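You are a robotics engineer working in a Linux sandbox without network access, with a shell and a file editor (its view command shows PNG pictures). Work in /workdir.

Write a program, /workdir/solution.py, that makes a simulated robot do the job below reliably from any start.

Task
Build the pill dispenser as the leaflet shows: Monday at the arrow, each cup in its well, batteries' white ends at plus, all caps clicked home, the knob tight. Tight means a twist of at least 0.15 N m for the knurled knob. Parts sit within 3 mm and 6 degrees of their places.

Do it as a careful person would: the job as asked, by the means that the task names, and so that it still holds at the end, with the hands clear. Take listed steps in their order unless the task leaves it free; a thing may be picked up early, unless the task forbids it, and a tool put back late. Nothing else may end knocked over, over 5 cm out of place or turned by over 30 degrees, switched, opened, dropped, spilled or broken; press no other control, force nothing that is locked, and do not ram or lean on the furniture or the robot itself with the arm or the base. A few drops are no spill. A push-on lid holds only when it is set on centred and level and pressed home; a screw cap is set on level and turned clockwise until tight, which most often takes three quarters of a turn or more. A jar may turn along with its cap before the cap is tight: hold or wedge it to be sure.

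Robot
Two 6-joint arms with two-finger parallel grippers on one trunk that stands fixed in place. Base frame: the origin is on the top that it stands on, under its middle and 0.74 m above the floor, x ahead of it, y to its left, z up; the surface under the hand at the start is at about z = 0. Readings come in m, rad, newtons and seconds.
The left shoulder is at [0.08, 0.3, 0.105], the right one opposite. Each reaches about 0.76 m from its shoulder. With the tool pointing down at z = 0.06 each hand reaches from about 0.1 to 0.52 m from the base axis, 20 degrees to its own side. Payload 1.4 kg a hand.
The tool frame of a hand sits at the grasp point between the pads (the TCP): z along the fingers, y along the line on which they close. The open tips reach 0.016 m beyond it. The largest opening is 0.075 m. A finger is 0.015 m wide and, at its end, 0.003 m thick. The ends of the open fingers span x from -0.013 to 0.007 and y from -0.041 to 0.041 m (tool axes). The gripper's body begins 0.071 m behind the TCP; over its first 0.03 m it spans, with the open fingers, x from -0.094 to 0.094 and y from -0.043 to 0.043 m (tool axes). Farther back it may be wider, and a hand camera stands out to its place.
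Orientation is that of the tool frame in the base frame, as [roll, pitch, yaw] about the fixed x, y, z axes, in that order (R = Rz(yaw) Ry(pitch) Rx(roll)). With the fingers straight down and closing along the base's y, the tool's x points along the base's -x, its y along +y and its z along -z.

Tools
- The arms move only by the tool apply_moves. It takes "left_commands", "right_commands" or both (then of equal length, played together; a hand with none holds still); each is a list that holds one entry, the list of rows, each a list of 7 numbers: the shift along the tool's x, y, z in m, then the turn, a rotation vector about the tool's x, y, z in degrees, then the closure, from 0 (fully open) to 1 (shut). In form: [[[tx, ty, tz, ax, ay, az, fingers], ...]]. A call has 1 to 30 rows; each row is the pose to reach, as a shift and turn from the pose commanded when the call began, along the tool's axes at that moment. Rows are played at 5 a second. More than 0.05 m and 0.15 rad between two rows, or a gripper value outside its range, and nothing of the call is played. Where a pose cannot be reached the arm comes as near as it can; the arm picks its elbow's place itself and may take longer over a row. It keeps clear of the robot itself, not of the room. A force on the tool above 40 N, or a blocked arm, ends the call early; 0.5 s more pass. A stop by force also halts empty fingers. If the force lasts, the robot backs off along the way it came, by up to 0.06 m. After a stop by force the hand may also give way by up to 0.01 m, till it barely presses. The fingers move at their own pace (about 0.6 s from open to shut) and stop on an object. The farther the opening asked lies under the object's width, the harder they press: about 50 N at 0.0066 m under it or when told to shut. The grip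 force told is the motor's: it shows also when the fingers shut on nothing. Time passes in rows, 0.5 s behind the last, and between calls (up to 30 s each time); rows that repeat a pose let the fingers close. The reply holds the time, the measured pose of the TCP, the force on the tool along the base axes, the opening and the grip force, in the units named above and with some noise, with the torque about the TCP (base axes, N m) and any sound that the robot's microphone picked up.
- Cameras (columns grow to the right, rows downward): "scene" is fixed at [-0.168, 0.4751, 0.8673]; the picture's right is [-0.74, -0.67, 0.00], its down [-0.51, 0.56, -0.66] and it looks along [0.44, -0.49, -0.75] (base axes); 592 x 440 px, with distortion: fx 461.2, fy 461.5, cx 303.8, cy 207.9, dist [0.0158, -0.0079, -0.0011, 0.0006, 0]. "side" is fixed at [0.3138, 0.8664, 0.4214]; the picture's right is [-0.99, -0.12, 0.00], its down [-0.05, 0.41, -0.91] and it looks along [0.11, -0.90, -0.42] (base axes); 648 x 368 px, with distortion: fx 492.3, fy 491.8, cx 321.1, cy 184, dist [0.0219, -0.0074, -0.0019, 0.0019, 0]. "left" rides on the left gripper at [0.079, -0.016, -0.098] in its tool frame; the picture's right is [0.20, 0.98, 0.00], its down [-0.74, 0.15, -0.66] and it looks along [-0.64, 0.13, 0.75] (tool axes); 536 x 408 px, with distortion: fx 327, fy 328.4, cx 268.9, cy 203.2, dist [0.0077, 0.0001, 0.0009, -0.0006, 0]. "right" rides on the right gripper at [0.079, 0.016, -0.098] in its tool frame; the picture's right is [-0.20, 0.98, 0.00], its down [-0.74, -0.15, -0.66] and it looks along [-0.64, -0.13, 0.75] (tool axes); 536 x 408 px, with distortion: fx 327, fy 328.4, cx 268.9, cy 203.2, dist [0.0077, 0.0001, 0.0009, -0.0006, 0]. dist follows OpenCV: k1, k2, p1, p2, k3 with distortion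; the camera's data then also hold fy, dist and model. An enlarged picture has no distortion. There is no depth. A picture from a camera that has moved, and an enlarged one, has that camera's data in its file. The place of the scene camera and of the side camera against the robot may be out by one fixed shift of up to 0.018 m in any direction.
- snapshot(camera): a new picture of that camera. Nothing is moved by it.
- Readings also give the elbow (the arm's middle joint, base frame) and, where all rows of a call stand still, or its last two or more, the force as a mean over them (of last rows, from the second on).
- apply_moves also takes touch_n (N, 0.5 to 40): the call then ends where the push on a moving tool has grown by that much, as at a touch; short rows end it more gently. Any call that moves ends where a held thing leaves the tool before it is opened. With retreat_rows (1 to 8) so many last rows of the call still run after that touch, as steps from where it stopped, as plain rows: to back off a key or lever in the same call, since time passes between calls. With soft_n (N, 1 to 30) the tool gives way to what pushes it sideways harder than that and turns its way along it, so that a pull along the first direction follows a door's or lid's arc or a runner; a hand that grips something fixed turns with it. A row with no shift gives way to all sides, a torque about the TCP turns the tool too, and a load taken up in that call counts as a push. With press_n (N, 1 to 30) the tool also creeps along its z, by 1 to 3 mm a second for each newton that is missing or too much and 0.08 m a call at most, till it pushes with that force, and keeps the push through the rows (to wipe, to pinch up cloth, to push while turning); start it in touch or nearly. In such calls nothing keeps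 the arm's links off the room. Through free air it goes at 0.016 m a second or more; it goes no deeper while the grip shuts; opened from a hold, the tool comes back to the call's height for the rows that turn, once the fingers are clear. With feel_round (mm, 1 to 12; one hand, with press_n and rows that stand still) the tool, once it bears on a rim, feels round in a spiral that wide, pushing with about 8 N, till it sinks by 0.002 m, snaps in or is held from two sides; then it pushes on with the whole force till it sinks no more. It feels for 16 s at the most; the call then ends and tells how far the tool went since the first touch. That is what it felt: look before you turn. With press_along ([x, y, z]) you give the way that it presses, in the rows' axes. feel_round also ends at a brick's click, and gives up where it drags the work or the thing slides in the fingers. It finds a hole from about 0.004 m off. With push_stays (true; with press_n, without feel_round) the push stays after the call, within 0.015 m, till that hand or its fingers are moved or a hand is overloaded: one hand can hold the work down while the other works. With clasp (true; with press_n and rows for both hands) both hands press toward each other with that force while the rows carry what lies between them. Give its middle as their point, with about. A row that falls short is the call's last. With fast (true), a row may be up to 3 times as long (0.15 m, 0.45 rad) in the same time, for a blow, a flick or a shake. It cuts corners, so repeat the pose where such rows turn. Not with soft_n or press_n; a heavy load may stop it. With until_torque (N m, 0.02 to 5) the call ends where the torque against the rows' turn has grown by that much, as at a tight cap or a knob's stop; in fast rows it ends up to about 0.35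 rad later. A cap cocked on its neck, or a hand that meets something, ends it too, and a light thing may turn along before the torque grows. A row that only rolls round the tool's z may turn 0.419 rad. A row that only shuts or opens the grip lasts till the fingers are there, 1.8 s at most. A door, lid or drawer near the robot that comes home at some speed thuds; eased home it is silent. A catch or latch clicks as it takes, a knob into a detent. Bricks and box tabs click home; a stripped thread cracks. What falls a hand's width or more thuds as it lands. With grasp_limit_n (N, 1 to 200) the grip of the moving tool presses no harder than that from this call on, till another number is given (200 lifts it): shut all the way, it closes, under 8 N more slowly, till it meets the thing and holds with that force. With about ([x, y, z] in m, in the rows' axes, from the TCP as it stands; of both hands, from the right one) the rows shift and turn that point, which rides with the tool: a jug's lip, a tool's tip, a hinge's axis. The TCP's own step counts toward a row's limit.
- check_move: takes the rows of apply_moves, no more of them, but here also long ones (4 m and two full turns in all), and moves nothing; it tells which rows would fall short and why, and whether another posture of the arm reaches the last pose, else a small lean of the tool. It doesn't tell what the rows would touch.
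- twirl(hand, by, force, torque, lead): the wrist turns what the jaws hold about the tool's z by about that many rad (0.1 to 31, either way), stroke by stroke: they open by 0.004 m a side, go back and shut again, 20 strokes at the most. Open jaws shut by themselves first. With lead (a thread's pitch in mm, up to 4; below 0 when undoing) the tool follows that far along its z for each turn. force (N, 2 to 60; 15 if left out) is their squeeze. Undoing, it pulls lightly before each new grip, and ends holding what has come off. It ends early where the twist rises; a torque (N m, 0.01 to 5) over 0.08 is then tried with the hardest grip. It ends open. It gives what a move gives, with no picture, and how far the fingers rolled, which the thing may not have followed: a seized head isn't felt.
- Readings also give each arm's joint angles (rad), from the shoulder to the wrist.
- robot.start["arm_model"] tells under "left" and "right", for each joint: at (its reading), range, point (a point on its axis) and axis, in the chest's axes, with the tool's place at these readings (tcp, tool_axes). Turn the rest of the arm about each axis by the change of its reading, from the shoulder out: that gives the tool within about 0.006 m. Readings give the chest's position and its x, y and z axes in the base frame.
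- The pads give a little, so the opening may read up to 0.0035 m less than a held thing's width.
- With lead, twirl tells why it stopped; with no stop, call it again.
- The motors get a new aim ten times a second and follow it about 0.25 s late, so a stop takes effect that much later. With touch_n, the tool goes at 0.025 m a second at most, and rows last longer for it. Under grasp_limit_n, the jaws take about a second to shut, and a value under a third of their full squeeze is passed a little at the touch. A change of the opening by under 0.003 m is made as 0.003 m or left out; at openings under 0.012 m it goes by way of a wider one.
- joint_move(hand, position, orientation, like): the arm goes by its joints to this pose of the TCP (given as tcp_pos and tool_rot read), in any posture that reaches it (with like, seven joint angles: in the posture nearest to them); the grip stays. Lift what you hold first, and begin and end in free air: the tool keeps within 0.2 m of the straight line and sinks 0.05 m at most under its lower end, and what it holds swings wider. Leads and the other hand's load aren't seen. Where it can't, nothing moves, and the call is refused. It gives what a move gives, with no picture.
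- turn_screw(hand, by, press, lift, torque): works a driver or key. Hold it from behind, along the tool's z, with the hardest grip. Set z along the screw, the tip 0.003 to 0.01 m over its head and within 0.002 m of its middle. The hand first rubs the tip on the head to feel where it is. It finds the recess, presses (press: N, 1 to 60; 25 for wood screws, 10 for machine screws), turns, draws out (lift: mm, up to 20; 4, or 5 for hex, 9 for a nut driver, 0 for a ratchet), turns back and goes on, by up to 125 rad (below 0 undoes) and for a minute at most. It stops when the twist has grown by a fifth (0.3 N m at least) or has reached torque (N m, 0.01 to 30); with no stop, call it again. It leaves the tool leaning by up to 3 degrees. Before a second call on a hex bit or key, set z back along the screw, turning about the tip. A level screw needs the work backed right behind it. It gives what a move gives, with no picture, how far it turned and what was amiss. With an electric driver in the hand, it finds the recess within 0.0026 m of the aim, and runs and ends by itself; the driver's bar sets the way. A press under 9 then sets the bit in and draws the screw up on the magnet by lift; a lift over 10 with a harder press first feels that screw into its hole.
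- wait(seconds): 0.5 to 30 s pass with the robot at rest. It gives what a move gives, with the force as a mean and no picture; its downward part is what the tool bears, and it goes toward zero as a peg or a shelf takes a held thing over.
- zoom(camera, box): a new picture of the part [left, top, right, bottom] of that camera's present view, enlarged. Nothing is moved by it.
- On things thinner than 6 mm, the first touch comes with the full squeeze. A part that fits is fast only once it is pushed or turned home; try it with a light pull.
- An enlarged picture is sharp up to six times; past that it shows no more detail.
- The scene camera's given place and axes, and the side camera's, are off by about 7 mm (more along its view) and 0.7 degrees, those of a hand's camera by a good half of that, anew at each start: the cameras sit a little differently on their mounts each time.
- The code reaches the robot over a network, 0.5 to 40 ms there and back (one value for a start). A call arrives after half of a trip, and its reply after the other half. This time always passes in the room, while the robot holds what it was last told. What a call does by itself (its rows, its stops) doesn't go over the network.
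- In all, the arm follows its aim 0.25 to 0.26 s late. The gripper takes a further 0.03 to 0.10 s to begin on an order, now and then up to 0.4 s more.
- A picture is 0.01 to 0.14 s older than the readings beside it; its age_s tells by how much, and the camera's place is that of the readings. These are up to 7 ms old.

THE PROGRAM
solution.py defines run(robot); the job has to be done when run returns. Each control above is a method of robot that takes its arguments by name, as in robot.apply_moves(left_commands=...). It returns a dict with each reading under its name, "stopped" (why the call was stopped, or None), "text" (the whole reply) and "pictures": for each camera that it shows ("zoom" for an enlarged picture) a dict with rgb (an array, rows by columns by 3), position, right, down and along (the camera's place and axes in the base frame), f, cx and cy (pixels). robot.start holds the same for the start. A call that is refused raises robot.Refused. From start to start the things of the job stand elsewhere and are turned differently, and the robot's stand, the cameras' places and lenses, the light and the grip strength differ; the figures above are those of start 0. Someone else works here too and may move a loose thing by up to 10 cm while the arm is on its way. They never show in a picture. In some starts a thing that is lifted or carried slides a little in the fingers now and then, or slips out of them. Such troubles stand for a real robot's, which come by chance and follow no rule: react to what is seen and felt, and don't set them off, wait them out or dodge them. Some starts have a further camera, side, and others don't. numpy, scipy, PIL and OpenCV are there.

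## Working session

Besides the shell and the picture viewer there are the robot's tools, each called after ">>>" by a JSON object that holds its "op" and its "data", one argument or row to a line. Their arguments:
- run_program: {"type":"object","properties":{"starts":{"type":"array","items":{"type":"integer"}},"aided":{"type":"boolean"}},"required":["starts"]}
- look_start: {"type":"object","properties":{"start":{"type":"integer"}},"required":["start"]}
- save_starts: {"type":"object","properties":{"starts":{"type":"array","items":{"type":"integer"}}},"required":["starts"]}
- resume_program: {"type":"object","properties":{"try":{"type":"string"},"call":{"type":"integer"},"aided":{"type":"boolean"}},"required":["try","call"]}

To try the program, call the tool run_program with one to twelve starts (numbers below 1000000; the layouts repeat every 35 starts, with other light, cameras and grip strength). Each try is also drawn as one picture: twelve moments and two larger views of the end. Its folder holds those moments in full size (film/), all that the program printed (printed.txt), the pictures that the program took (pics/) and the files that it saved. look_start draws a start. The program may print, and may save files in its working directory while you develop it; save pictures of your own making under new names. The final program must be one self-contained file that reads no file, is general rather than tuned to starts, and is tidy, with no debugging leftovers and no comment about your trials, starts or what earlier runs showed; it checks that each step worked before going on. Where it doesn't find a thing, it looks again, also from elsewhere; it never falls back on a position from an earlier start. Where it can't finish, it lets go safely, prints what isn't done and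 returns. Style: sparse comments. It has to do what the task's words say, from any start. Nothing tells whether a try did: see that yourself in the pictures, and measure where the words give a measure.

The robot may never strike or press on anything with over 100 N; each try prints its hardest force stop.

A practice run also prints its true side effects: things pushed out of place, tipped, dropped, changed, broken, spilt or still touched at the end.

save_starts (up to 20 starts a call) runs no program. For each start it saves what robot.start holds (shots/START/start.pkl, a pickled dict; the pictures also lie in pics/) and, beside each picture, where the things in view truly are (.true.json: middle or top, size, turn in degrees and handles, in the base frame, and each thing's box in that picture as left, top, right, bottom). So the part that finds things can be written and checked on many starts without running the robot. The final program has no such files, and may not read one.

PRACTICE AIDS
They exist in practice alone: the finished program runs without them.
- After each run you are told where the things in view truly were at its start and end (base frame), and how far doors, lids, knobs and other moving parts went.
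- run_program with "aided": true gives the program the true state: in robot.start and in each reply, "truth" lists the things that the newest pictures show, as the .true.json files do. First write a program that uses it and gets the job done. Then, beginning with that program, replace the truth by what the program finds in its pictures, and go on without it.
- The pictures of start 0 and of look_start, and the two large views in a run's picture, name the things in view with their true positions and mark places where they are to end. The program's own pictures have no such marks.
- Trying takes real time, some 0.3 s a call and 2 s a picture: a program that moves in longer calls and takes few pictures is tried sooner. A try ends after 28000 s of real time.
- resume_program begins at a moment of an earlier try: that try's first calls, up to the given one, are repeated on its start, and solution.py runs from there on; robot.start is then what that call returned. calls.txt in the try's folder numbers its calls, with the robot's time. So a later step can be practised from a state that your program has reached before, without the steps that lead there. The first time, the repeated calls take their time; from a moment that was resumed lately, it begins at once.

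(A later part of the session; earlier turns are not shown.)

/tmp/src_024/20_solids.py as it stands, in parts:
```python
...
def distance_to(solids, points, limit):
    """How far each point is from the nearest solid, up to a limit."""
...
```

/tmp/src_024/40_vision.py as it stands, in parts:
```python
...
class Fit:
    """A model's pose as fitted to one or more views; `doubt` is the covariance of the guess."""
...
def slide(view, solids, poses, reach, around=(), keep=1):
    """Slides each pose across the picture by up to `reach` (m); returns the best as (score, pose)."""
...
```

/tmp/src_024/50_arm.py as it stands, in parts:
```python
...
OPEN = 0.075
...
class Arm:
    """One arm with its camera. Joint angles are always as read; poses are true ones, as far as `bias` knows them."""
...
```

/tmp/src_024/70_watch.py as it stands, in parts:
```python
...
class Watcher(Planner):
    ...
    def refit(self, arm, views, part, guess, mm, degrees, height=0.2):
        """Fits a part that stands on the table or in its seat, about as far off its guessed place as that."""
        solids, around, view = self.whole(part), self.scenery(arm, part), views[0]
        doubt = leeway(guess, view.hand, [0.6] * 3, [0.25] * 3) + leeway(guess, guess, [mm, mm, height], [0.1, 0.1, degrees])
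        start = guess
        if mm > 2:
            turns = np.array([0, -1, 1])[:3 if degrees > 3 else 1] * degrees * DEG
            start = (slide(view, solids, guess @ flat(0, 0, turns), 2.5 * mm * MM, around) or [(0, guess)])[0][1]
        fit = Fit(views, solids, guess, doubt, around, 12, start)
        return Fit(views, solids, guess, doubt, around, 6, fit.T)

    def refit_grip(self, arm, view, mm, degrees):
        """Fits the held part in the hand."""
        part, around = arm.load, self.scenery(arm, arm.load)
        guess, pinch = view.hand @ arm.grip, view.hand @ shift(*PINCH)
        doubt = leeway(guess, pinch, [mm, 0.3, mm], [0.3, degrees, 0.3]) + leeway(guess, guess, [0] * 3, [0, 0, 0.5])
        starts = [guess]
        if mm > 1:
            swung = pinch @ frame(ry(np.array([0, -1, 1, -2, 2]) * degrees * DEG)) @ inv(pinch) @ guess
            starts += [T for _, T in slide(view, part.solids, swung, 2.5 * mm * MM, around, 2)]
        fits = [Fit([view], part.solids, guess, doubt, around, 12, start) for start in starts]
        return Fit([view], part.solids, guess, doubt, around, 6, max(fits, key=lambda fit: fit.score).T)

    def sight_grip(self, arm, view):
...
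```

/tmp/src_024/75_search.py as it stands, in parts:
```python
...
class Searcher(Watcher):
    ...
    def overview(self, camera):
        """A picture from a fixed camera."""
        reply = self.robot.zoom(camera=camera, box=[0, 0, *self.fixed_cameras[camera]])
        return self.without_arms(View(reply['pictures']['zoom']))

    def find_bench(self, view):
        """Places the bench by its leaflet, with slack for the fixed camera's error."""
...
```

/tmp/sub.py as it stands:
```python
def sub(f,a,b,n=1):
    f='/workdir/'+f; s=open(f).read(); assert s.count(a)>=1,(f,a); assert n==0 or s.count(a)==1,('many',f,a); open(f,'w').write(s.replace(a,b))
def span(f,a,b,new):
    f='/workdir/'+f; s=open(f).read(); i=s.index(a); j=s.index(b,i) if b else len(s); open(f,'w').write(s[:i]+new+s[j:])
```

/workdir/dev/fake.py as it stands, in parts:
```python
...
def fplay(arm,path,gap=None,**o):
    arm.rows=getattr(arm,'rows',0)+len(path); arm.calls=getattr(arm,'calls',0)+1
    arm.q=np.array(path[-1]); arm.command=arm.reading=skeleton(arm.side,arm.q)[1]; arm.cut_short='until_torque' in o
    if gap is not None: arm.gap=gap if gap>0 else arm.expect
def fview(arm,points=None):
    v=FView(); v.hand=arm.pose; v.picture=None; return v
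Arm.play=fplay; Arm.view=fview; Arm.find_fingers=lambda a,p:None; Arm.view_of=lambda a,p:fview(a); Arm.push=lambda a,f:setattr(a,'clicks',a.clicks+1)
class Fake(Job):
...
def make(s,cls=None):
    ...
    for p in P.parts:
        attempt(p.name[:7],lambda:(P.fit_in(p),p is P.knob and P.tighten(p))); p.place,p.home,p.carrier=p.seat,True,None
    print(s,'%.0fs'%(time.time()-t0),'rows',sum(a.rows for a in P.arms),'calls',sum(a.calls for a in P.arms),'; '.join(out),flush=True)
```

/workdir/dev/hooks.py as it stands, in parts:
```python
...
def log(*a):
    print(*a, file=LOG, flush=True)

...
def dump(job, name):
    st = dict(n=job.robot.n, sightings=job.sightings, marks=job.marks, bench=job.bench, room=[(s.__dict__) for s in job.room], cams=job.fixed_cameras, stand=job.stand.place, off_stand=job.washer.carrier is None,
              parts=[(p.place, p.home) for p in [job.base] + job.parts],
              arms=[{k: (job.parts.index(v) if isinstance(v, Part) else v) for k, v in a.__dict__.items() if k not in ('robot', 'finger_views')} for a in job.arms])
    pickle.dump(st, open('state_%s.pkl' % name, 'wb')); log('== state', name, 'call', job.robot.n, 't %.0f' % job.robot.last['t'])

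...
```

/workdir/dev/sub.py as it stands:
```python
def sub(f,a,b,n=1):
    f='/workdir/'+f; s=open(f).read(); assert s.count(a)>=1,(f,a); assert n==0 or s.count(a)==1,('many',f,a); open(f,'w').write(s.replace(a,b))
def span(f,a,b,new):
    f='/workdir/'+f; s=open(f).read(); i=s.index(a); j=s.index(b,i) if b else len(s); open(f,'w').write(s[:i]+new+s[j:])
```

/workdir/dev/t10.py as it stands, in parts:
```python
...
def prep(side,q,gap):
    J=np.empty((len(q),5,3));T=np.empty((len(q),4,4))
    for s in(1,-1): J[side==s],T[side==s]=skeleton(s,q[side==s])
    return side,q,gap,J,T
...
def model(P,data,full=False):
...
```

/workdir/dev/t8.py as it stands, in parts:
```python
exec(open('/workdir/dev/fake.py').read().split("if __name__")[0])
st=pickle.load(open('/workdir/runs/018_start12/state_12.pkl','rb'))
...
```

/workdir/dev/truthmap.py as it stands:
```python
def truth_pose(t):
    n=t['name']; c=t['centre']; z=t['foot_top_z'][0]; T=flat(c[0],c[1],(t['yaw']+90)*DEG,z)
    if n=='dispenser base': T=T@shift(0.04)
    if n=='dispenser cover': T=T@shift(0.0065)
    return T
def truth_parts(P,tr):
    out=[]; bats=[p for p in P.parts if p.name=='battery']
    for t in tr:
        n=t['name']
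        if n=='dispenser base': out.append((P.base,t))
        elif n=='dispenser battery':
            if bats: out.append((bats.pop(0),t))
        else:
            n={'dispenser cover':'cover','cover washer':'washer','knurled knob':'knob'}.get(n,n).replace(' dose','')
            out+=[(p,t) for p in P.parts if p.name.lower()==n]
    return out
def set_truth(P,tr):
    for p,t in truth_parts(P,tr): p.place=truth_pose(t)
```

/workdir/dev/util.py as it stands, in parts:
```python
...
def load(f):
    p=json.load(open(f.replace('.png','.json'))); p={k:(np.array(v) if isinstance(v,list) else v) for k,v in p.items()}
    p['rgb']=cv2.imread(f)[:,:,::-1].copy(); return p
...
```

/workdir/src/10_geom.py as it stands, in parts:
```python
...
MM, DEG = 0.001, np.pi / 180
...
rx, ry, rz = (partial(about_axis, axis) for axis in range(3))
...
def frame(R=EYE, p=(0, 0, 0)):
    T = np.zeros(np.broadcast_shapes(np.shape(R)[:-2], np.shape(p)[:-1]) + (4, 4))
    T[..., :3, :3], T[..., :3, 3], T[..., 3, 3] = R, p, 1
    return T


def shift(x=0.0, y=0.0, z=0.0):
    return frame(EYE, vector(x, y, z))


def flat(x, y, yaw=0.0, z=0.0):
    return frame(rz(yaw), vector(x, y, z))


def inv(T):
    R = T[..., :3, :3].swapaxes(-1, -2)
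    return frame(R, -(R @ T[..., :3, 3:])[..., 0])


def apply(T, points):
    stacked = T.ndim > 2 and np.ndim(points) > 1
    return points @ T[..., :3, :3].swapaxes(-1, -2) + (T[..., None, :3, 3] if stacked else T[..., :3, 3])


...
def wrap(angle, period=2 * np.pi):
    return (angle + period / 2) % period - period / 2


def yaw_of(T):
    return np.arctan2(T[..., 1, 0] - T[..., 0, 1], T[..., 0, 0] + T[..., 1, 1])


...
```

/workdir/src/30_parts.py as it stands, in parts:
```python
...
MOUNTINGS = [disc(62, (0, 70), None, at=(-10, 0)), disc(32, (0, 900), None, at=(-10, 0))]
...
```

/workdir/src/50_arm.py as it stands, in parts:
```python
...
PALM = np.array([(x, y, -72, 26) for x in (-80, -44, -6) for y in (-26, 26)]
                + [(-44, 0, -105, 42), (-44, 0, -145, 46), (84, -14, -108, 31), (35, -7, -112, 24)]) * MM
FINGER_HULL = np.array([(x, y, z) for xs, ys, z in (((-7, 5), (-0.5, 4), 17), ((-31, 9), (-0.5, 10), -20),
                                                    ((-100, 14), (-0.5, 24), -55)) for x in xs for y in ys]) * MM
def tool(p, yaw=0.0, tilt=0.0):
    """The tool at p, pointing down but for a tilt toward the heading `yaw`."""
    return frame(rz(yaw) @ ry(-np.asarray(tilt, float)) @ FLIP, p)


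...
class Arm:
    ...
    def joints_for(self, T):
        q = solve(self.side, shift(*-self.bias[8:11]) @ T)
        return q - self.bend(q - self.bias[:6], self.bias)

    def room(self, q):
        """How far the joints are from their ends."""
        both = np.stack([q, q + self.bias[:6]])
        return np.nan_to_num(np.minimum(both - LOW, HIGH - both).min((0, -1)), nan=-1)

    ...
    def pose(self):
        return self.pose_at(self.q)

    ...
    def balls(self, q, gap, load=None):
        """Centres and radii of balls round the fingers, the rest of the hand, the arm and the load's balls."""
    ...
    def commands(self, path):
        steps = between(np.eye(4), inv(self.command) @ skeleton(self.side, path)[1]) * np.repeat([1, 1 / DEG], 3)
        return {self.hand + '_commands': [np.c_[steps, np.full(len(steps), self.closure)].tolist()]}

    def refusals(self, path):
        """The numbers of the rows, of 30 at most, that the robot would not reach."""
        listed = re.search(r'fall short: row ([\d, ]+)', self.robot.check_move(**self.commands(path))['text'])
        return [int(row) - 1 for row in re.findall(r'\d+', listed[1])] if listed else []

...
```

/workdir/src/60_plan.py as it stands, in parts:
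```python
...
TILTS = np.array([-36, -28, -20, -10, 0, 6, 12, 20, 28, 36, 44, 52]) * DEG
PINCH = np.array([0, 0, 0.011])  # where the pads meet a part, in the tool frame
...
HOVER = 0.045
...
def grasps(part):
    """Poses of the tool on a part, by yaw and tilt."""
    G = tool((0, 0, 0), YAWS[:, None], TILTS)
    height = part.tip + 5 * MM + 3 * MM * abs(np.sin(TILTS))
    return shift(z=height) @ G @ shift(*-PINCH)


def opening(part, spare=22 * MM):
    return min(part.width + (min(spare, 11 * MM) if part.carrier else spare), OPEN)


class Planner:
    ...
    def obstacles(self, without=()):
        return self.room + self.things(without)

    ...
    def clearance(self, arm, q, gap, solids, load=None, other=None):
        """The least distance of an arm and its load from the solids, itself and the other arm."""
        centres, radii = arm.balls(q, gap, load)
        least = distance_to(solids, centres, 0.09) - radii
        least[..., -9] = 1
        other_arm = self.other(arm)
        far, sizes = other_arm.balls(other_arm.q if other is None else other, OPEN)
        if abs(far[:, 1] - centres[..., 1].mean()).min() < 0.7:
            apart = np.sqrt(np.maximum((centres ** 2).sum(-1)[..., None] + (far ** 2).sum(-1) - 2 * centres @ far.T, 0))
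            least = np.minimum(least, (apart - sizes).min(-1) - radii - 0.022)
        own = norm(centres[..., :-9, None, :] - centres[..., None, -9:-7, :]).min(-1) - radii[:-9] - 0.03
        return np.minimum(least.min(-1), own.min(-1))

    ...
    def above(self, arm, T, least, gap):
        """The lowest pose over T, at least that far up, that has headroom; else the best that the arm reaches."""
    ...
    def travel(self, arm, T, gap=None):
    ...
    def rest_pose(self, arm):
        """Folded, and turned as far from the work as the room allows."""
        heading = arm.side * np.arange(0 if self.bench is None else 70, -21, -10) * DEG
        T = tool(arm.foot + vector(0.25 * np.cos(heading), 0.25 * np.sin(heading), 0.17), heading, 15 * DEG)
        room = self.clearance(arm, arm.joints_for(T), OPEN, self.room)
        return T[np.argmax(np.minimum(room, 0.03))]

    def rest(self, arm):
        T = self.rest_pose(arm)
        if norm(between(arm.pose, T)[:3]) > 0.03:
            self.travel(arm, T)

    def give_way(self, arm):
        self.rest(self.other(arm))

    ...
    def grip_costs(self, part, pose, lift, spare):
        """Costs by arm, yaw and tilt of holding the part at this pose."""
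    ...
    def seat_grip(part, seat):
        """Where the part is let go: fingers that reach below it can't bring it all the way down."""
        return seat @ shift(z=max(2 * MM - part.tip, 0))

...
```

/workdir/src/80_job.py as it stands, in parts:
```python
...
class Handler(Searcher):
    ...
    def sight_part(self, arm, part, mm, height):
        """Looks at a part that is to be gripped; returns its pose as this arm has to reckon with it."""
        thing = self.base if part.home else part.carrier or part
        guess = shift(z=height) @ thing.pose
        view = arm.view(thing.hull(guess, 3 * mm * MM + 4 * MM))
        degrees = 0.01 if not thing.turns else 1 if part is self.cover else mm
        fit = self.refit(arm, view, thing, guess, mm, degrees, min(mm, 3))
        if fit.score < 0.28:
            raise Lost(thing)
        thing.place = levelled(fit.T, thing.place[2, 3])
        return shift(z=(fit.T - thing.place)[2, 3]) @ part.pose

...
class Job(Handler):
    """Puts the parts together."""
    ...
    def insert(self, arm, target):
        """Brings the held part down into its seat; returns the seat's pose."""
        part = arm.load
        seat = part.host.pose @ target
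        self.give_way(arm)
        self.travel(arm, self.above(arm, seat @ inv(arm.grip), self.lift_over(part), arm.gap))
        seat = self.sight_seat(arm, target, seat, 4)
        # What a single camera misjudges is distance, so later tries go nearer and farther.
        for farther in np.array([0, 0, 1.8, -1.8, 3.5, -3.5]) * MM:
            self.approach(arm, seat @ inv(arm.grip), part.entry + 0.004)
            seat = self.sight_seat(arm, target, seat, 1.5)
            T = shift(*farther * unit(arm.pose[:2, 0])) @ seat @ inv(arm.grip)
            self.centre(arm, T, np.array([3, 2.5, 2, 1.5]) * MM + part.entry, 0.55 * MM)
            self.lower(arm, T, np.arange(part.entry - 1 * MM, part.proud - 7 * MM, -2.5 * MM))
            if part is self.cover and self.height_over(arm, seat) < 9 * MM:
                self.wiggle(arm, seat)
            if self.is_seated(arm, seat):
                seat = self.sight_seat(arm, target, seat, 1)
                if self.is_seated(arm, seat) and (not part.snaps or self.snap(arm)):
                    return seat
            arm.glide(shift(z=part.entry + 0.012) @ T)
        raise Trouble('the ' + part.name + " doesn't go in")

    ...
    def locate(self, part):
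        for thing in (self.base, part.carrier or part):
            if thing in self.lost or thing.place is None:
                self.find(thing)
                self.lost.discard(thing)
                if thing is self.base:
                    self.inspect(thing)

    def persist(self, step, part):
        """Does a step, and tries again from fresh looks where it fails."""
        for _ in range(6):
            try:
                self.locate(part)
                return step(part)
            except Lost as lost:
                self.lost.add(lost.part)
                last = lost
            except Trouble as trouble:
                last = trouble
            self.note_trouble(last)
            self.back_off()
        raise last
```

```bash
cd /workdir; python - <<'EOF'
exec(open('/workdir/dev/sub.py').read())
sub('src/80_job.py',"self.refit(arm, view, thing,","self.refit(arm, [view], thing,")
sub('src/70_watch.py',"""        start = guess
        if mm > 2:
            turns = np.array([0, -1, 1])[:3 if degrees > 3 else 1] * degrees * DEG
            start = (slide(view, solids, guess @ flat(0, 0, turns), 2.5 * mm * MM, around) or [(0, guess)])[0][1]
        fit = Fit(views, solids, guess, doubt, around, 12, start)
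        return Fit(views, solids, guess, doubt, around, 6, fit.T)
""","""        starts = [guess]
        if mm > 2:
            turns = np.array([0, -1, 1])[:3 if degrees > 3 else 1] * degrees * DEG
            starts += [T for _, T in slide(view, solids, guess @ flat(0, 0, turns), 2.5 * mm * MM, around)]
        fits = [Fit(views, solids, guess, doubt, around, 12, start) for start in starts]
        return Fit(views, solids, guess, doubt, around, 6, max(fits, key=lambda fit: fit.score).T)
""")
sub('src/80_job.py',"""        self.give_way(arm)
        self.travel(arm, self.above(arm, seat @ inv(arm.grip)""","""        self.aimed = arm, self.seat_grip(part, seat) @ grasps(part)[arm.choice[1:]]
        self.travel(arm, self.above(arm, seat @ inv(arm.grip)""")
sub('src/80_job.py',"""            except Trouble as trouble:
                last = trouble
""","""            except Trouble as trouble:
                last = trouble
            if self.aimed:
                self.aimed[0].shunned.append((self.aimed[1], 0.5))
""")
sub('src/80_job.py',"""            try:
                self.locate(part)
""","""            try:
                self.aimed = None
                self.locate(part)
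""")
sub('dev/fake.py',"Arm.play=fplay;","""_src=open('/workdir/dev/t10.py').read(); exec(_src[_src.index('def prep'):_src.index('bd=')]+_src[_src.index('def cyl'):_src.index('K=list')])
PF={'px': 21.0, 'py': 95.4, 'ph': 37.2, 'pm': 20.9, 'r1': 31.5, 'h1': 97.9, 'm1': 12.1, 'sr': 41.9, 'sz': 109.3, 'sl': 0.01, 'sm': 30.7, 'um': 38.2, 'tr': 72.2, 'th': 82.4, 'tm': -11.9, 'pr': 2.4, 'cx': 77.9, 'cy': 16.3, 'cz': -109.2, 'cr': 21.3, 'dx': -33.6, 'dz': -75.0, 'dr': -218.5, 'palm': 7.7, 'bx': -25.6, 'wr': -89.8}
def frefusals(arm,path):
    arm.checks=getattr(arm,'checks',0)+1; n=len(path)
    return list(np.flatnonzero(~(model(PF,prep(np.full(n,arm.side),np.asarray(path),np.full(n,OPEN*(1-arm.closure))))>float(os.environ.get('SAFE',3)))))
Arm.refusals=frefusals
Arm.play=fplay;""")
sub('dev/fake.py',"arm.cut_short='until_torque' in o","arm.cut_short=arm.stopped='until_torque' in o")
sub('dev/fake.py',"    if gap is not None: arm.gap=gap if gap>0 else arm.expect","    if gap is not None: arm.gap=gap if gap>0 else arm.expect; arm.closure=1-arm.gap/OPEN")
sub('dev/fake.py',"p.place,p.home,p.carrier=p.seat,True,None\n","p.place,p.home,p.carrier=p.seat,True,None\n        for a in P.arms: a.nsh=getattr(a,'nsh',0)+len(a.shunned); a.shunned=[]\n")
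sub('dev/fake.py',"'; '.join(out)","'shunned',sum(a.nsh for a in P.arms),'; '.join(out)")
EOF
export OMP_NUM_THREADS=1 OPENBLAS_NUM_THREADS=1; (python dev/fake.py $(seq 0 17) > /tmp/f1.txt 2>&1 &  python dev/fake.py $(seq 18 34) > /tmp/f2.txt 2>&1; wait); cat /tmp/f1.txt /tmp/f2.txt | cut -c1-250
```

```text
0 15s rows 1408 calls 463 shunned 3 
1 17s rows 1462 calls 477 shunned 11 Saturda: no clear way fit_in>insert>travel>route>route
2 12s rows 1570 calls 523 shunned 0 
3 5s rows 1222 calls 422 shunned 0 cover: no view of the cover fit_in>fetch>inspect>look_at
4 14s rows 1420 calls 438 shunned 0 battery: no grip reaches the battery fit_in>fetch>next_move>cheapest_move
5 22s rows 1596 calls 494 shunned 7 Tuesday: no grip reaches the Tuesday cup fit_in>fetch>next_move>cheapest_move
6 15s rows 1393 calls 441 shunned 5 alarm l: no clear way fit_in>fetch>grasp>travel>route>route
7 13s rows 1495 calls 470 shunned 0 battery: no grip reaches the battery fit_in>fetch>next_move>cheapest_move
8 10s rows 1488 calls 494 shunned 0 
9 18s rows 1536 calls 471 shunned 0 battery: no grip reaches the battery hatch fit_in>fetch>next_move>cheapest_move
10 13s rows 1580 calls 496 shunned 0 
11 20s rows 1054 calls 372 shunned 1 battery: no grip reaches the battery fit_in>fetch>next_move>cheapest_move; battery: no grip reaches the battery hatch fit_in>fetch>next_move>cheapest_move; cover: no view of the cover fit_in>fetch>inspect>look_at
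12 10s rows 1469 calls 491 shunned 4 
13 19s rows 1523 calls 491 shunned 11 
14 28s rows 1560 calls 492 shunned 13 
15 45s rows 1529 calls 519 shunned 4 
16 10s rows 1533 calls 470 shunned 1 
17 40s rows 1748 calls 551 shunned 12 
18 34s rows 1527 calls 442 shunned 21 battery: no grip reaches the battery fit_in>fetch>next_move>cheapest_move
19 8s rows 1483 calls 491 shunned 0 
20 17s rows 1700 calls 527 shunned 0 
21 18s rows 1559 calls 491 shunned 6 
22 14s rows 1441 calls 462 shunned 4 
23 12s rows 1338 calls 460 shunned 3 
24 24s rows 1705 calls 525 shunned 4 
25 51s rows 1525 calls 497 shunned 30 battery: no grip reaches the battery hatch fit_in>fetch>next_move>cheapest_move
26 22s rows 1743 calls 525 shunned 6 
27 10s rows 1604 calls 496 shunned 1 
28 11s rows 1485 calls 493 shunned 1 
29 16s rows 1619 calls 495 shunned 3 
30 15s rows 1616 calls 494 shunned 0 
31 20s rows 1548 calls 468 shunned 6 
32 58s rows 1491 calls 443 shunned 10 battery: no grip reaches the battery fit_in>fetch>next_move>cheapest_move
33 28s rows 1452 calls 492 shunned 6 
34 13s rows 1528 calls 498 shunned 0 
```

```bash
cd /workdir; cat > dev/map.py <<'EOF'
__name__='x'
exec(open('/workdir/dev/fake.py').read())
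def topmap(P,marks=(),S=420,title=''):
    im=np.full((int(0.85*S),int(1.7*S),3),255,np.uint8); px=lambda p:np.round(np.c_[(0.85-p[:,1])*S,(0.72-p[:,0])*S]).astype(np.int32)
    for s in sorted(P.obstacles(),key=lambda s:s.z[1]+s.T[2,3]):
        c=cv2.convexHull(px(apply(s.T,s.corners)))
        if s.colour is None: cv2.polylines(im,[c],True,(90,90,90),1)
        else: cv2.fillConvexPoly(im,c,tuple(float(v)*0.9 for v in s.colour[::-1]))
    for p in marks: cv2.circle(im,tuple(px(p.pose[None,:3,3])[0]),22,(0,0,255),1)
    cv2.putText(im,title,(5,15),0,0.5,(0,0,255)); return im
if len(sys.argv)>1 and sys.argv[0].endswith('map.py'):
    ims=[]
    for a in sys.argv[1:]:
        s,*ks=map(int,a.split(':')); P=make(s); ims.append(topmap(P,[P.parts[k] for k in ks],title=str(s)))
        print(s,[(P.parts[k].name,P.parts[k].pose[:2,3],round(yaw_of(P.parts[k].pose)/DEG)) for k in ks])
    while len(ims)%2: ims.append(0*ims[0])
    cv2.imwrite('/workdir/v/a.png',np.vstack([np.hstack(ims[i:i+2]) for i in range(0,len(ims),2)]))
EOF
cat > dev/t12.py <<'EOF'
__name__='x'
exec(open('/workdir/dev/fake.py').read())
for s in range(35):
    P=make(s); out=[]
    for k,p in enumerate(P.parts):
        c=P.grip_costs(p,p.pose,HOVER,22*MM); n=0
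        for i in np.argsort(c.ravel())[:np.isfinite(c).sum()]:
            a,y,t=np.unravel_index(i,c.shape); arm=P.arms[a]; arm.closure=1-opening(p)/OPEN
            q=arm.joints_for(shift(z=np.array([1,.66,.33,0])*HOVER)@p.pose@grasps(p)[y,t])
            n+=not arm.refusals(q)
            if n>=4: break
        if n<(2 if p.ways else 4): out.append('%d:%s n=%d'%(k,p.name,n))
        p.place,p.home,p.carrier=p.seat,True,None
    if out: print(s,out)
EOF
python dev/t12.py
```

```text
0 ['10:Friday cup n=3']
4 ['0:battery n=0']
5 ['6:Tuesday cup n=0']
7 ['1:battery n=0']
9 ['3:battery hatch n=0']
11 ['0:battery n=0', '3:battery hatch n=0']
17 ['6:Tuesday cup n=3', '10:Friday cup n=1']
18 ['1:battery n=0']
25 ['3:battery hatch n=0']
```

```bash
cd /workdir; python dev/map.py 4:0 5:6 7:1 9:3 11:0:3:12 18:1 25:3 32:0:1 3:12 17:6:10
```

```text
4 [('battery', array([0.14 , 0.249]), -139)]
5 [('Tuesday cup', array([ 0.146, -0.277]), -14)]
7 [('battery', array([0.115, 0.208]), 16)]
9 [('battery hatch', array([0.025, 0.141]), 179)]
11 [('battery', array([ 0.147, -0.305]), 45), ('battery hatch', array([ 0.069, -0.135]), -153), ('cover', array([ 0.5096, -0.7001]), -170)]
18 [('battery', array([ 0.027, -0.07 ]), 83)]
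25 [('battery hatch', array([0.169, 0.269]), 23)]
32 [('battery', array([ 0.097, -0.019]), 163), ('battery', array([0.148, 0.16 ]), -116)]
3 [('cover', array([ 0.4935, -0.7483]), -3)]
17 [('Tuesday cup', array([ 0.142, -0.257]), -163), ('Friday cup', array([ 0.132, -0.351]), -46)]
```

View /workdir/v/a.png

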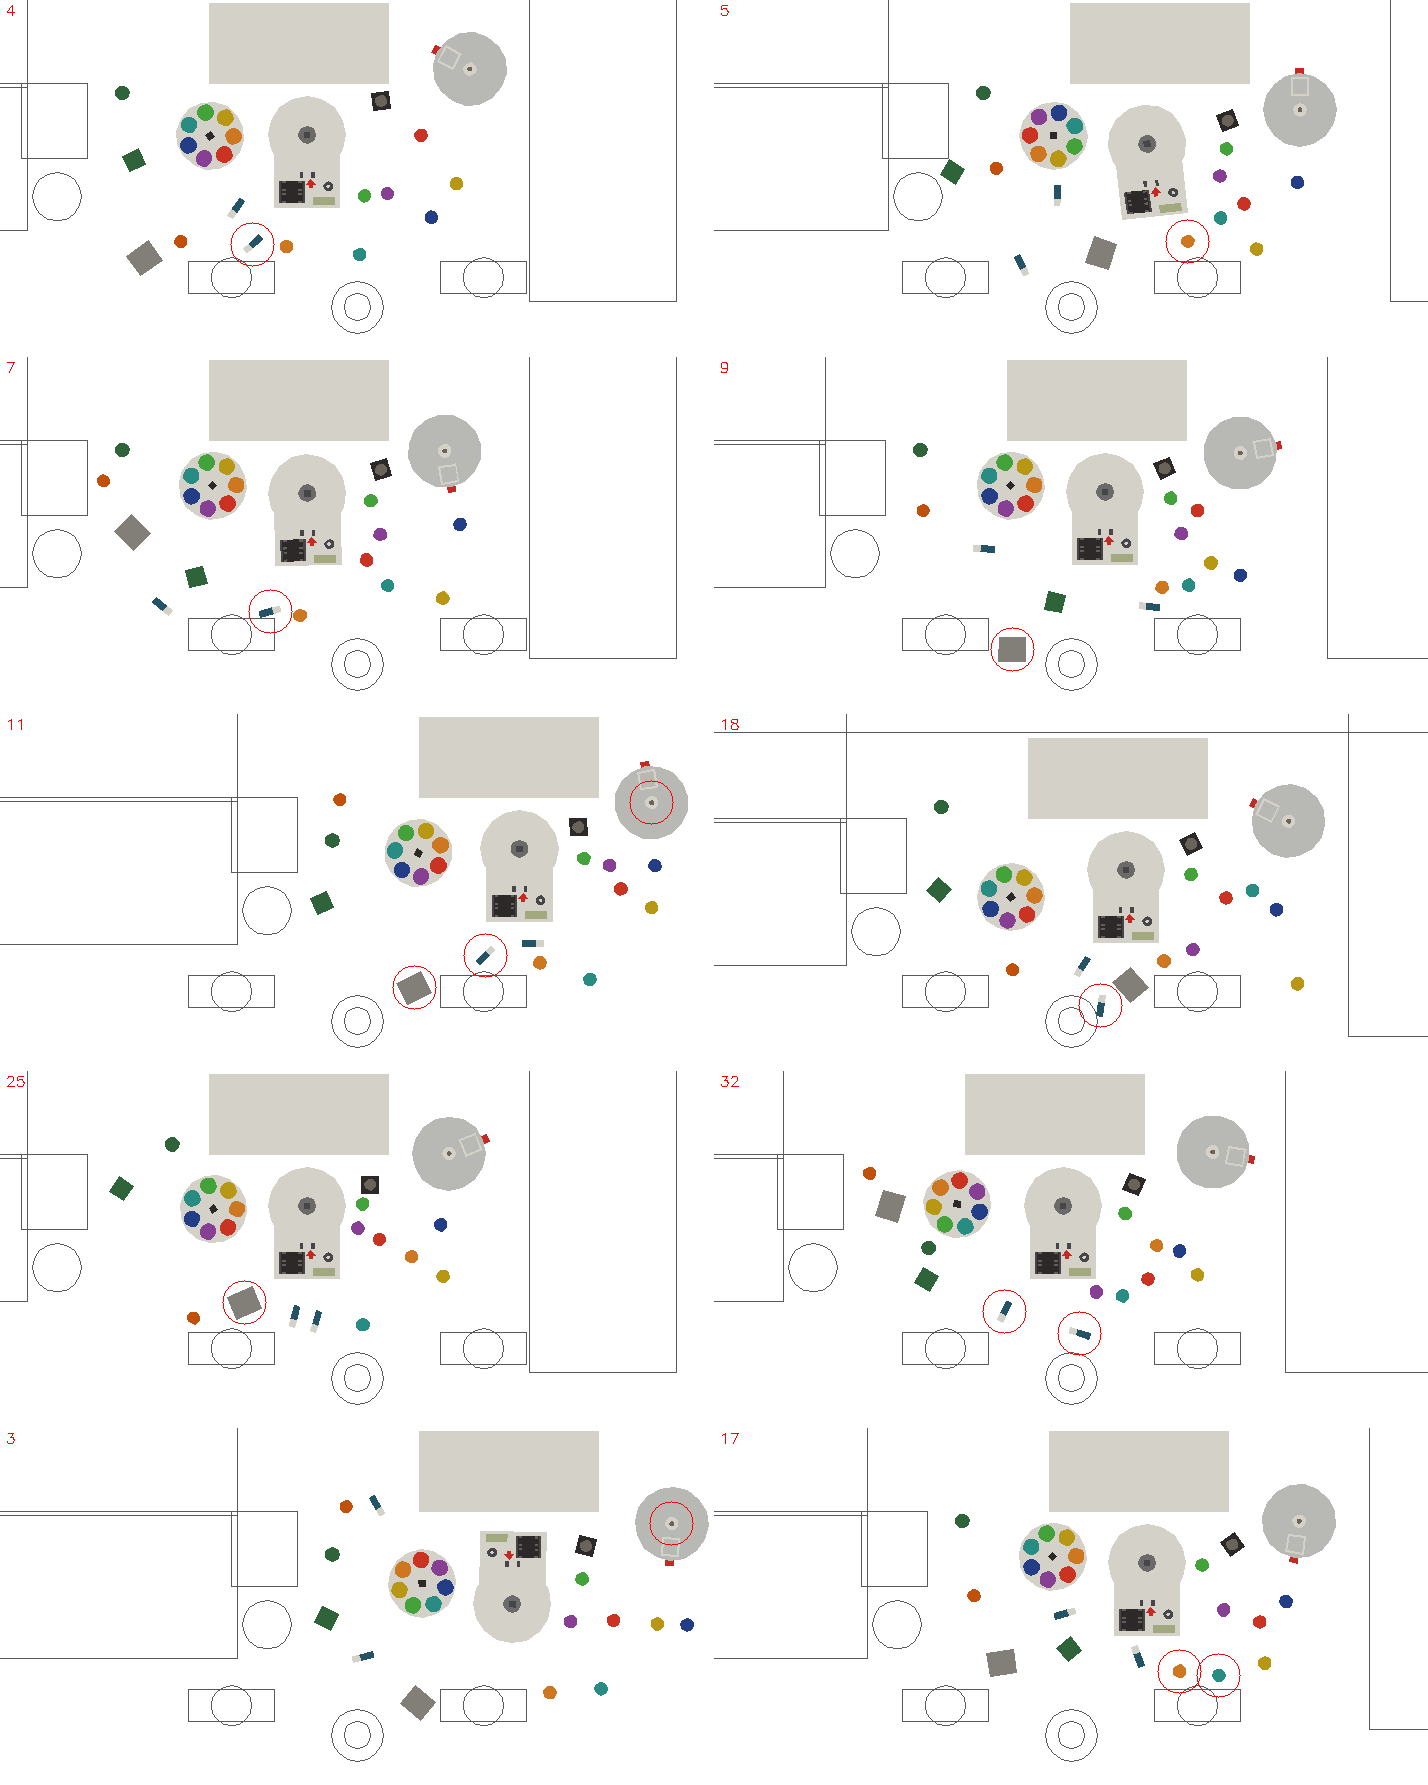

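```bash
cd /workdir; cat > dev/t13.py <<'EOF'
__name__='x'
exec(open('/workdir/dev/fake.py').read())
def guard(P,arm,q,gap):
    n=len(q); own=model(PF,prep(np.full(n,arm.side),q,np.full(n,gap)))
    c,r=arm.balls(q,gap); ob=[s for s in MOUNTINGS[2:] if np.sign(s.T[1,3])!=arm.side]
    return np.minimum(own,(distance_to(ob,c,0.1)-r).min(-1)/MM-22)
for s,k in ((4,0),(5,6),(7,1),(9,3),(11,0),(11,3),(18,1),(25,3),(32,0),(17,10),(0,10),(13,6)):
    P=make(s); part=P.parts[k]
    for p in P.parts[:k]:
        if p.name!=part.name: p.place,p.home=p.seat,True
    solids=P.obstacles([part]); rows=[]
    offs=(0,) if not part.ways else (0,-12,12,-20,20)
    yaws=np.arange(36) if not part.ways else np.array([9+d+h for h in(0,18) for d in ((0,-1,1,-2,2,-3,3,-4,4) if k<2 else (0,-1,1))]+[0,18])%36
    Y,TI,L,O=(a.ravel() for a in np.meshgrid(yaws,np.r_[-52,-44,TILTS/DEG,60],(0,-10,10,-20,20),offs))
    mis=abs(wrap(Y*10-90,180))*bool(part.ways)
    G=shift(z=part.tip+5*MM+3*MM*abs(np.sin(TI*DEG)))@shift(y=O*MM*(mis<90),x=O*MM*(mis==90)*(k==3))@tool((0,0,0),Y*10*DEG,TI*DEG)@frame(rx(L*DEG))@shift(*-PINCH)
    for ai,arm in enumerate(P.arms):
        other=P.other(arm); oq=other.joints_for(P.rest_pose(other))
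        q=arm.joints_for(shift(z=np.array([0,0.02,0.045])[:,None])@(part.pose@G)); ok=np.flatnonzero(arm.room(q).min(0)>0.045)
        gaps=np.minimum(np.where(mis==90,(50 if k<2 else 64),part.width/MM/np.cos(np.minimum(mis,60)*DEG)+12*np.tan(np.minimum(mis,60)*DEG))+12,75).round()*MM
        for g in np.unique(gaps[ok]):
            i=ok[gaps[ok]==g]
            cl=P.clearance(arm,q[:,i],g,solids,other=oq)/MM; gd=guard(P,arm,q[:,i].reshape(-1,6),g).reshape(3,-1)
            rows+=list(zip(np.full(len(i),ai),mis[i],TI[i],L[i],O[i],cl[:2].min(0),gd[:2].min(0),cl.min(0),gd.min(0)))
    R=np.array(rows); print('==',s,part.name)
    a,m,t,l,o=R[:,:5].T; std=(t>-40)&(t<55)
    for name,sel in dict(plain=(m==0)&(l==0)&(o==0)&std,steep=(m==0)&(l==0)&(o==0),lean=(m==0)&(o==0)&std,off=(m==0)&(l==0)&std,mis=(m<90)&(l==0)&(o==0)&std,cross=(m==90)&(l==0)&std,misoff=(l==0)&std,all=m>=0).items():
        out=[]
        for c in (5,7):
            S=R[sel&(R[:,c]>0)]
            out.append('%-38s'%('-' if not len(S) else '%3.0f a%d m%d t%d l%d o%d cl%.0f'%(S[:,c+1].max(),*S[S[:,c+1].argmax()][[0,1,2,3,4,c]])))
        if part.ways or name in('plain','steep','lean','all'): print('  %-7s'%name,*out)
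EOF
python dev/t13.py
```

```text
== 4 battery
  plain   -                                      -                                     
  steep   -                                      -                                     
  lean    -19 a1 m0 t44 l20 o0 cl2               -19 a1 m0 t44 l20 o0 cl2              
  off     -                                      -                                     
  mis      -7 a1 m20 t52 l0 o0 cl3                -7 a1 m20 t52 l0 o0 cl3              
  cross   -16 a0 m90 t-20 l0 o0 cl5              -17 a0 m90 t-20 l0 o0 cl5             
  misoff    0 a1 m20 t44 l0 o20 cl4                0 a1 m20 t44 l0 o20 cl4             
  all      22 a0 m30 t-10 l20 o20 cl2             22 a0 m30 t-10 l20 o20 cl2           Traceback (most recent call last):
  File "/workdir/dev/t13.py", line 8, in <module>
    P=make(s); part=P.parts[k]
  File "<string>", line 34, in make
TypeError: 'numpy.ndarray' object is not callable
```

```bash
cd /workdir; sed -i 's/\bR\b/RR/g; s/\bS\b/SS/g' dev/t13.py; python dev/t13.py
```

```text
== 4 battery
  plain   -                                      -                                     
  steep   -                                      -                                     
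  lean    -19 a1 m0 t44 l20 o0 cl2               -19 a1 m0 t44 l20 o0 cl2              
  off     -                                      -                                     
  mis      -7 a1 m20 t52 l0 o0 cl3                -7 a1 m20 t52 l0 o0 cl3              
  cross   -16 a0 m90 t-20 l0 o0 cl5              -17 a0 m90 t-20 l0 o0 cl5             
  misoff    0 a1 m20 t44 l0 o20 cl4                0 a1 m20 t44 l0 o20 cl4             
  all      22 a0 m30 t-10 l20 o20 cl2             22 a0 m30 t-10 l20 o20 cl2           
== 5 Tuesday cup
  plain     1 a1 m0 t-20 l0 o0 cl3                 1 a1 m0 t-20 l0 o0 cl3              
  steep     1 a1 m0 t-20 l0 o0 cl3                 1 a1 m0 t-20 l0 o0 cl3              
  lean      7 a1 m0 t-20 l20 o0 cl1                6 a1 m0 t-20 l10 o0 cl2             
  all       7 a1 m0 t-20 l20 o0 cl1                6 a1 m0 t-20 l10 o0 cl2             
== 7 battery
  plain   -                                      -                                     
  steep   -                                      -                                     
  lean    -18 a1 m0 t36 l-20 o0 cl4              -18 a1 m0 t36 l-20 o0 cl4             
  off     -13 a1 m0 t28 l0 o-20 cl6              -13 a1 m0 t28 l0 o-20 cl6             
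  mis     -22 a1 m30 t36 l0 o0 cl0               -22 a1 m30 t36 l0 o0 cl0              
  cross   -13 a0 m90 t-10 l0 o0 cl2              -13 a0 m90 t-10 l0 o0 cl2             
  misoff   15 a0 m40 t-10 l0 o-20 cl4             15 a0 m40 t-10 l0 o-20 cl4           
  all      15 a0 m40 t-10 l0 o-20 cl4             15 a0 m40 t-10 l0 o-20 cl4           
== 9 battery hatch
  plain   -                                      -                                     
  steep   -                                      -                                     
  lean      9 a0 m0 t28 l-20 o0 cl14               9 a0 m0 t28 l-20 o0 cl14            
  off      -2 a0 m0 t12 l0 o12 cl0                -2 a0 m0 t12 l0 o12 cl0              
  mis       7 a0 m10 t20 l0 o0 cl1                 7 a0 m10 t20 l0 o0 cl1              
  cross    13 a0 m90 t-20 l0 o20 cl14             13 a0 m90 t-20 l0 o20 cl14           
  misoff   13 a0 m90 t-20 l0 o20 cl14             13 a0 m90 t-20 l0 o20 cl14           
  all      14 a1 m0 t12 l-20 o12 cl1              14 a1 m0 t12 l-20 o12 cl1            
== 11 battery
  plain   -                                      -                                     
  steep   -                                      -                                     
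  lean     -9 a1 m0 t-10 l10 o0 cl3               -9 a1 m0 t-10 l10 o0 cl3             
  off     -                                      -                                     
  mis     -15 a1 m20 t-20 l0 o0 cl3              -15 a1 m20 t-20 l0 o0 cl3             
  cross   -                                      -                                     
  misoff   -3 a1 m30 t-20 l0 o-20 cl2             -3 a1 m30 t-20 l0 o-20 cl2           
  all      14 a1 m40 t-52 l-20 o-20 cl14           8 a1 m40 t-52 l-20 o-20 cl14        
== 11 battery hatch
  plain     0 a1 m0 t6 l0 o0 cl4                   0 a1 m0 t6 l0 o0 cl4                
  steep     0 a1 m0 t6 l0 o0 cl4                   0 a1 m0 t6 l0 o0 cl4                
  lean     18 a1 m0 t12 l-20 o0 cl25              18 a1 m0 t12 l-20 o0 cl25            
  off       2 a1 m0 t12 l0 o-20 cl7                2 a1 m0 t12 l0 o-20 cl7             
  mis       8 a1 m10 t12 l0 o0 cl16                8 a1 m10 t12 l0 o0 cl16             
  cross    22 a1 m90 t-20 l0 o-20 cl32            22 a1 m90 t-20 l0 o-20 cl32          
  misoff   22 a1 m90 t-20 l0 o-20 cl32            22 a1 m90 t-20 l0 o-20 cl32          
  all      22 a1 m0 t20 l-20 o-12 cl30            22 a1 m0 t20 l-20 o-12 cl30          
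== 18 battery
  plain   -                                      -                                     
  steep   -                                      -                                     
  lean     -4 a1 m0 t0 l-20 o0 cl0                -4 a1 m0 t0 l-20 o0 cl0              
  off      12 a0 m0 t-20 l0 o-20 cl1              12 a0 m0 t-20 l0 o-20 cl1            
  mis       4 a1 m30 t52 l0 o0 cl1                 4 a1 m30 t52 l0 o0 cl1              
  cross   -                                      -                                     
  misoff   13 a1 m30 t52 l0 o-12 cl0              13 a1 m30 t52 l0 o-12 cl0            
  all      20 a1 m40 t-20 l20 o-20 cl5            20 a1 m40 t-20 l20 o-20 cl5          
== 25 battery hatch
  plain   -19 a0 m0 t12 l0 o0 cl3                -19 a0 m0 t12 l0 o0 cl3               
  steep   -19 a0 m0 t12 l0 o0 cl3                -19 a0 m0 t12 l0 o0 cl3               
  lean     19 a0 m0 t-10 l20 o0 cl0               18 a0 m0 t-10 l20 o0 cl0             
  off     -12 a0 m0 t20 l0 o-20 cl1              -12 a0 m0 t20 l0 o-20 cl1             
  mis      -1 a0 m10 t-10 l0 o0 cl0               -3 a0 m10 t-10 l0 o0 cl0             
  cross    22 a0 m90 t-36 l0 o0 cl25              22 a0 m90 t-36 l0 o0 cl25            
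  misoff   22 a0 m90 t-36 l0 o0 cl25              22 a0 m90 t-36 l0 o0 cl25            
  all      22 a0 m0 t0 l20 o-20 cl1               22 a0 m0 t0 l20 o-20 cl1             
== 32 battery
  plain     6 a0 m0 t52 l0 o0 cl5                  6 a0 m0 t52 l0 o0 cl5               
  steep    10 a0 m0 t60 l0 o0 cl5                 10 a0 m0 t60 l0 o0 cl5               
  lean     22 a0 m0 t12 l20 o0 cl28               22 a0 m0 t12 l20 o0 cl28             
  off      12 a0 m0 t44 l0 o-20 cl0               12 a0 m0 t44 l0 o-20 cl0             
  mis      22 a0 m30 t-36 l0 o0 cl4               22 a0 m30 t-36 l0 o0 cl4             
  cross    22 a0 m90 t-20 l0 o0 cl1               22 a0 m90 t-20 l0 o0 cl1             
  misoff   22 a0 m20 t-36 l0 o-12 cl12            22 a0 m20 t-36 l0 o-12 cl12          
  all      22 a0 m0 t12 l20 o0 cl28               22 a0 m0 t12 l20 o0 cl28             
== 17 Friday cup
  plain     7 a1 m0 t-36 l0 o0 cl1                 7 a1 m0 t-36 l0 o0 cl1              
  steep     7 a1 m0 t-36 l0 o0 cl1                 7 a1 m0 t-36 l0 o0 cl1              
  lean     18 a1 m0 t-36 l-20 o0 cl19             11 a1 m0 t-36 l20 o0 cl5             
  all      18 a1 m0 t-36 l-20 o0 cl19             11 a1 m0 t-36 l20 o0 cl5             
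== 0 Friday cup
  plain    13 a1 m0 t-36 l0 o0 cl9                 9 a1 m0 t-36 l0 o0 cl4              
  steep    17 a1 m0 t-44 l0 o0 cl13                9 a1 m0 t-44 l0 o0 cl10             
  lean     21 a1 m0 t-28 l20 o0 cl25              18 a1 m0 t-36 l20 o0 cl14            
  all      21 a1 m0 t-28 l20 o0 cl25              18 a1 m0 t-36 l20 o0 cl14            
== 13 Tuesday cup
  plain    18 a1 m0 t-20 l0 o0 cl3                18 a1 m0 t-20 l0 o0 cl3              
  steep    18 a1 m0 t-20 l0 o0 cl3                18 a1 m0 t-20 l0 o0 cl3              
  lean     22 a1 m0 t-20 l20 o0 cl9               22 a1 m0 t-20 l10 o0 cl7             
  all      22 a1 m0 t-20 l20 o0 cl9               22 a1 m0 t-20 l10 o0 cl7             
```

```bash
cd /workdir; python - <<'EOF'
exec(open('/workdir/dev/sub.py').read())
sub('src/60_plan.py',"""        least[..., -9] = 1
""","""        least[..., -9] = 1
        least[..., BULK] = np.minimum(least, centres[..., 2] - radii)[..., BULK]
""")
sub('src/50_arm.py',"FINGER_HULL = np.array(","BULK = np.r_[7:12, 19:24 + len(PALM)]  # those of a hand's balls that have no business near the table\nFINGER_HULL = np.array(")
EOF
cat > dev/t14.py <<'EOF'
__name__='x'
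exec(open('/workdir/dev/fake.py').read())
cases={}
for s,k in ((4,0),(5,6),(7,1),(11,0),(18,1),(17,10),(9,3)):
    P=make(s); part=P.parts[k]
    for p in P.parts[:k]:
        if p.name!=part.name: p.place,p.home=p.seat,True
    solids=[x for x in P.obstacles([part]) if x not in MOUNTINGS[2:]]; rows=[]
    offs=(0,) if not part.ways else (0,-18,18)
    yaws=np.arange(36) if not part.ways else np.array([9+d+h for h in(0,18) for d in ((0,-2,2,-4,4) if k<2 else (0,-1,1))]+[0,18])%36
    Y,TI,L,O=(a.ravel() for a in np.meshgrid(yaws,np.r_[-44,TILTS/DEG],(0,-15,15),offs))
    mis=abs(wrap(Y*10-90,180))*bool(part.ways)
    G=shift(z=part.tip+5*MM+3*MM*abs(np.sin(TI*DEG)))@shift(y=O*MM*(mis<90),x=O*MM*(mis==90)*(k==3))@tool((0,0,0),Y*10*DEG,TI*DEG)@frame(rx(L*DEG))@shift(*-PINCH)
    for ai,arm in enumerate(P.arms):
        arm.bias=np.zeros(17)
        other=P.other(arm); oq=other.joints_for(P.rest_pose(other))
        q=arm.joints_for(shift(z=np.array([0,0.03])[:,None])@(part.pose@G)); ok=np.flatnonzero(arm.room(q).min(0)>0.045)
        gaps=np.minimum(np.where(mis==90,(50 if k<2 else 64),part.width/MM/np.cos(np.minimum(mis,60)*DEG)+12*np.tan(np.minimum(mis,60)*DEG))+12,75).round()*MM
        for g in np.unique(gaps[ok]):
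            i=ok[gaps[ok]==g]; n=len(i)
            c,r=arm.balls(q[:,i],g); cl=np.minimum((distance_to(solids,c,0.1)-r)[...,:-9].min((0,2)),(c[...,2]-r)[...,BULK].min((0,2)))/MM
            ft=(distance_to(MOUNTINGS[2:],c,0.1)-r)[...,:-9].min((0,2))/MM
            gd=model(PF,prep(np.full(2*n,arm.side),q[:,i].reshape(-1,6),np.full(2*n,g))).reshape(2,-1).min(0)
            rows+=[dict(arm=ai,mis=mis[j],tilt=TI[j],lean=L[j],off=O[j],gap=g,q=q[:,j],cl=a,ft=b,gd=c_) for j,a,b,c_ in zip(i,cl,ft,gd) if a>0 and c_>-22 and b>-15]
    cases[s,k]=rows; print(s,k,len(rows),sum(r['arm'] for r in rows))
pickle.dump(cases,open('/workdir/dev/cases.pkl','wb'))
EOF
python dev/t14.py
cat > dev/x12.py <<'EOF'

def run(robot):
    job = Job(robot); job.find_bench(job.overview("scene")); cases = pickle.load(open('/workdir/dev/cases.pkl', 'rb'))
    for arm in job.arms: job.rest(arm)
    for key, rows in cases.items():
        for r in rows:
            arm = job.arms[r['arm']]; arm.closure = 1 - r['gap'] / OPEN
            path = np.r_[np.linspace(arm.aim, r['q'][1], 6)[1:], r['q'][:1]]
            r['text'] = robot.check_move(**arm.commands(path))['text']
        log(key, len(rows)); pickle.dump(cases, open('cases.pkl', 'wb'))
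EOF
dev/build.sh hooks x12
```

```text
4 0 127 50
5 6 115 89
7 1 227 137
11 0 74 63
18 1 41 21
17 10 159 159
9 3 316 131
```

>>> {"op": "run_program", "data": {
  "starts": [20],
  "aided": true
}}

```text
start 20: the program ran to its end; ended at 11 s after 1066 calls; force stops 0; side effects: none; picture: runs/028_start20/film.png
truly, at the start (base frame, m): dispenser base middle [0.371, -0.019, 0.05], turned -92.0 degrees; monday dose cup middle [0.376, -0.247, 0.016], turned -122.0 degrees; tuesday dose cup middle [0.191, -0.252, 0.016], turned -81.0 degrees; wednesday dose cup middle [0.246, -0.462, 0.016], turned -161.0 degrees; thursday dose cup middle [0.284, -0.181, 0.016], turned -28.0 degrees; friday dose cup middle [0.101, -0.14, 0.016], turned -156.0 degrees; saturday dose cup middle [0.295, -0.314, 0.016], turned -47.0 degrees; sunday dose cup middle [0.179, -0.058, 0.016], turned -84.0 degrees; cup wheel middle [0.413, 0.201, 0.015], turned 80.0 degrees; dispenser cover middle [0.561, -0.372, 0.029], turned -36.0 degrees; cover washer middle [0.487, -0.15, 0.013], turned -89.0 degrees; dispenser battery middle [0.276, 0.161, 0.007], turned 122.0 degrees; dispenser battery middle [0.18, -0.121, 0.007], turned 93.0 degrees; battery hatch middle [0.284, 0.378, 0.011], turned 55.0 degrees; alarm lens middle [0.205, 0.214, 0.012], turned -26.0 degrees; window lid middle [0.448, 0.353, 0.012], turned 16.0 degrees
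truly, at the end (base frame, m): dispenser base middle [0.371, -0.019, 0.05], turned -92.0 degrees; monday dose cup middle [0.376, -0.247, 0.016], turned -122.0 degrees; tuesday dose cup middle [0.191, -0.252, 0.016], turned -81.0 degrees; wednesday dose cup middle [0.246, -0.462, 0.016], turned -161.0 degrees; thursday dose cup middle [0.284, -0.181, 0.016], turned -28.0 degrees; friday dose cup middle [0.101, -0.14, 0.016], turned -156.0 degrees; saturday dose cup middle [0.295, -0.314, 0.016], turned -47.0 degrees; sunday dose cup middle [0.179, -0.058, 0.016], turned -84.0 degrees; cup wheel middle [0.413, 0.201, 0.015], turned 80.0 degrees; dispenser cover middle [0.561, -0.372, 0.029], turned -36.0 degrees; cover washer middle [0.487, -0.15, 0.013], turned -89.0 degrees; dispenser battery middle [0.276, 0.161, 0.007], turned 122.0 degrees; dispenser battery middle [0.18, -0.121, 0.007], turned 93.0 degrees; battery hatch middle [0.284, 0.378, 0.011], turned 55.0 degrees; alarm lens middle [0.205, 0.214, 0.012], turned -26.0 degrees; window lid middle [0.448, 0.353, 0.012], turned 16.0 degrees
```

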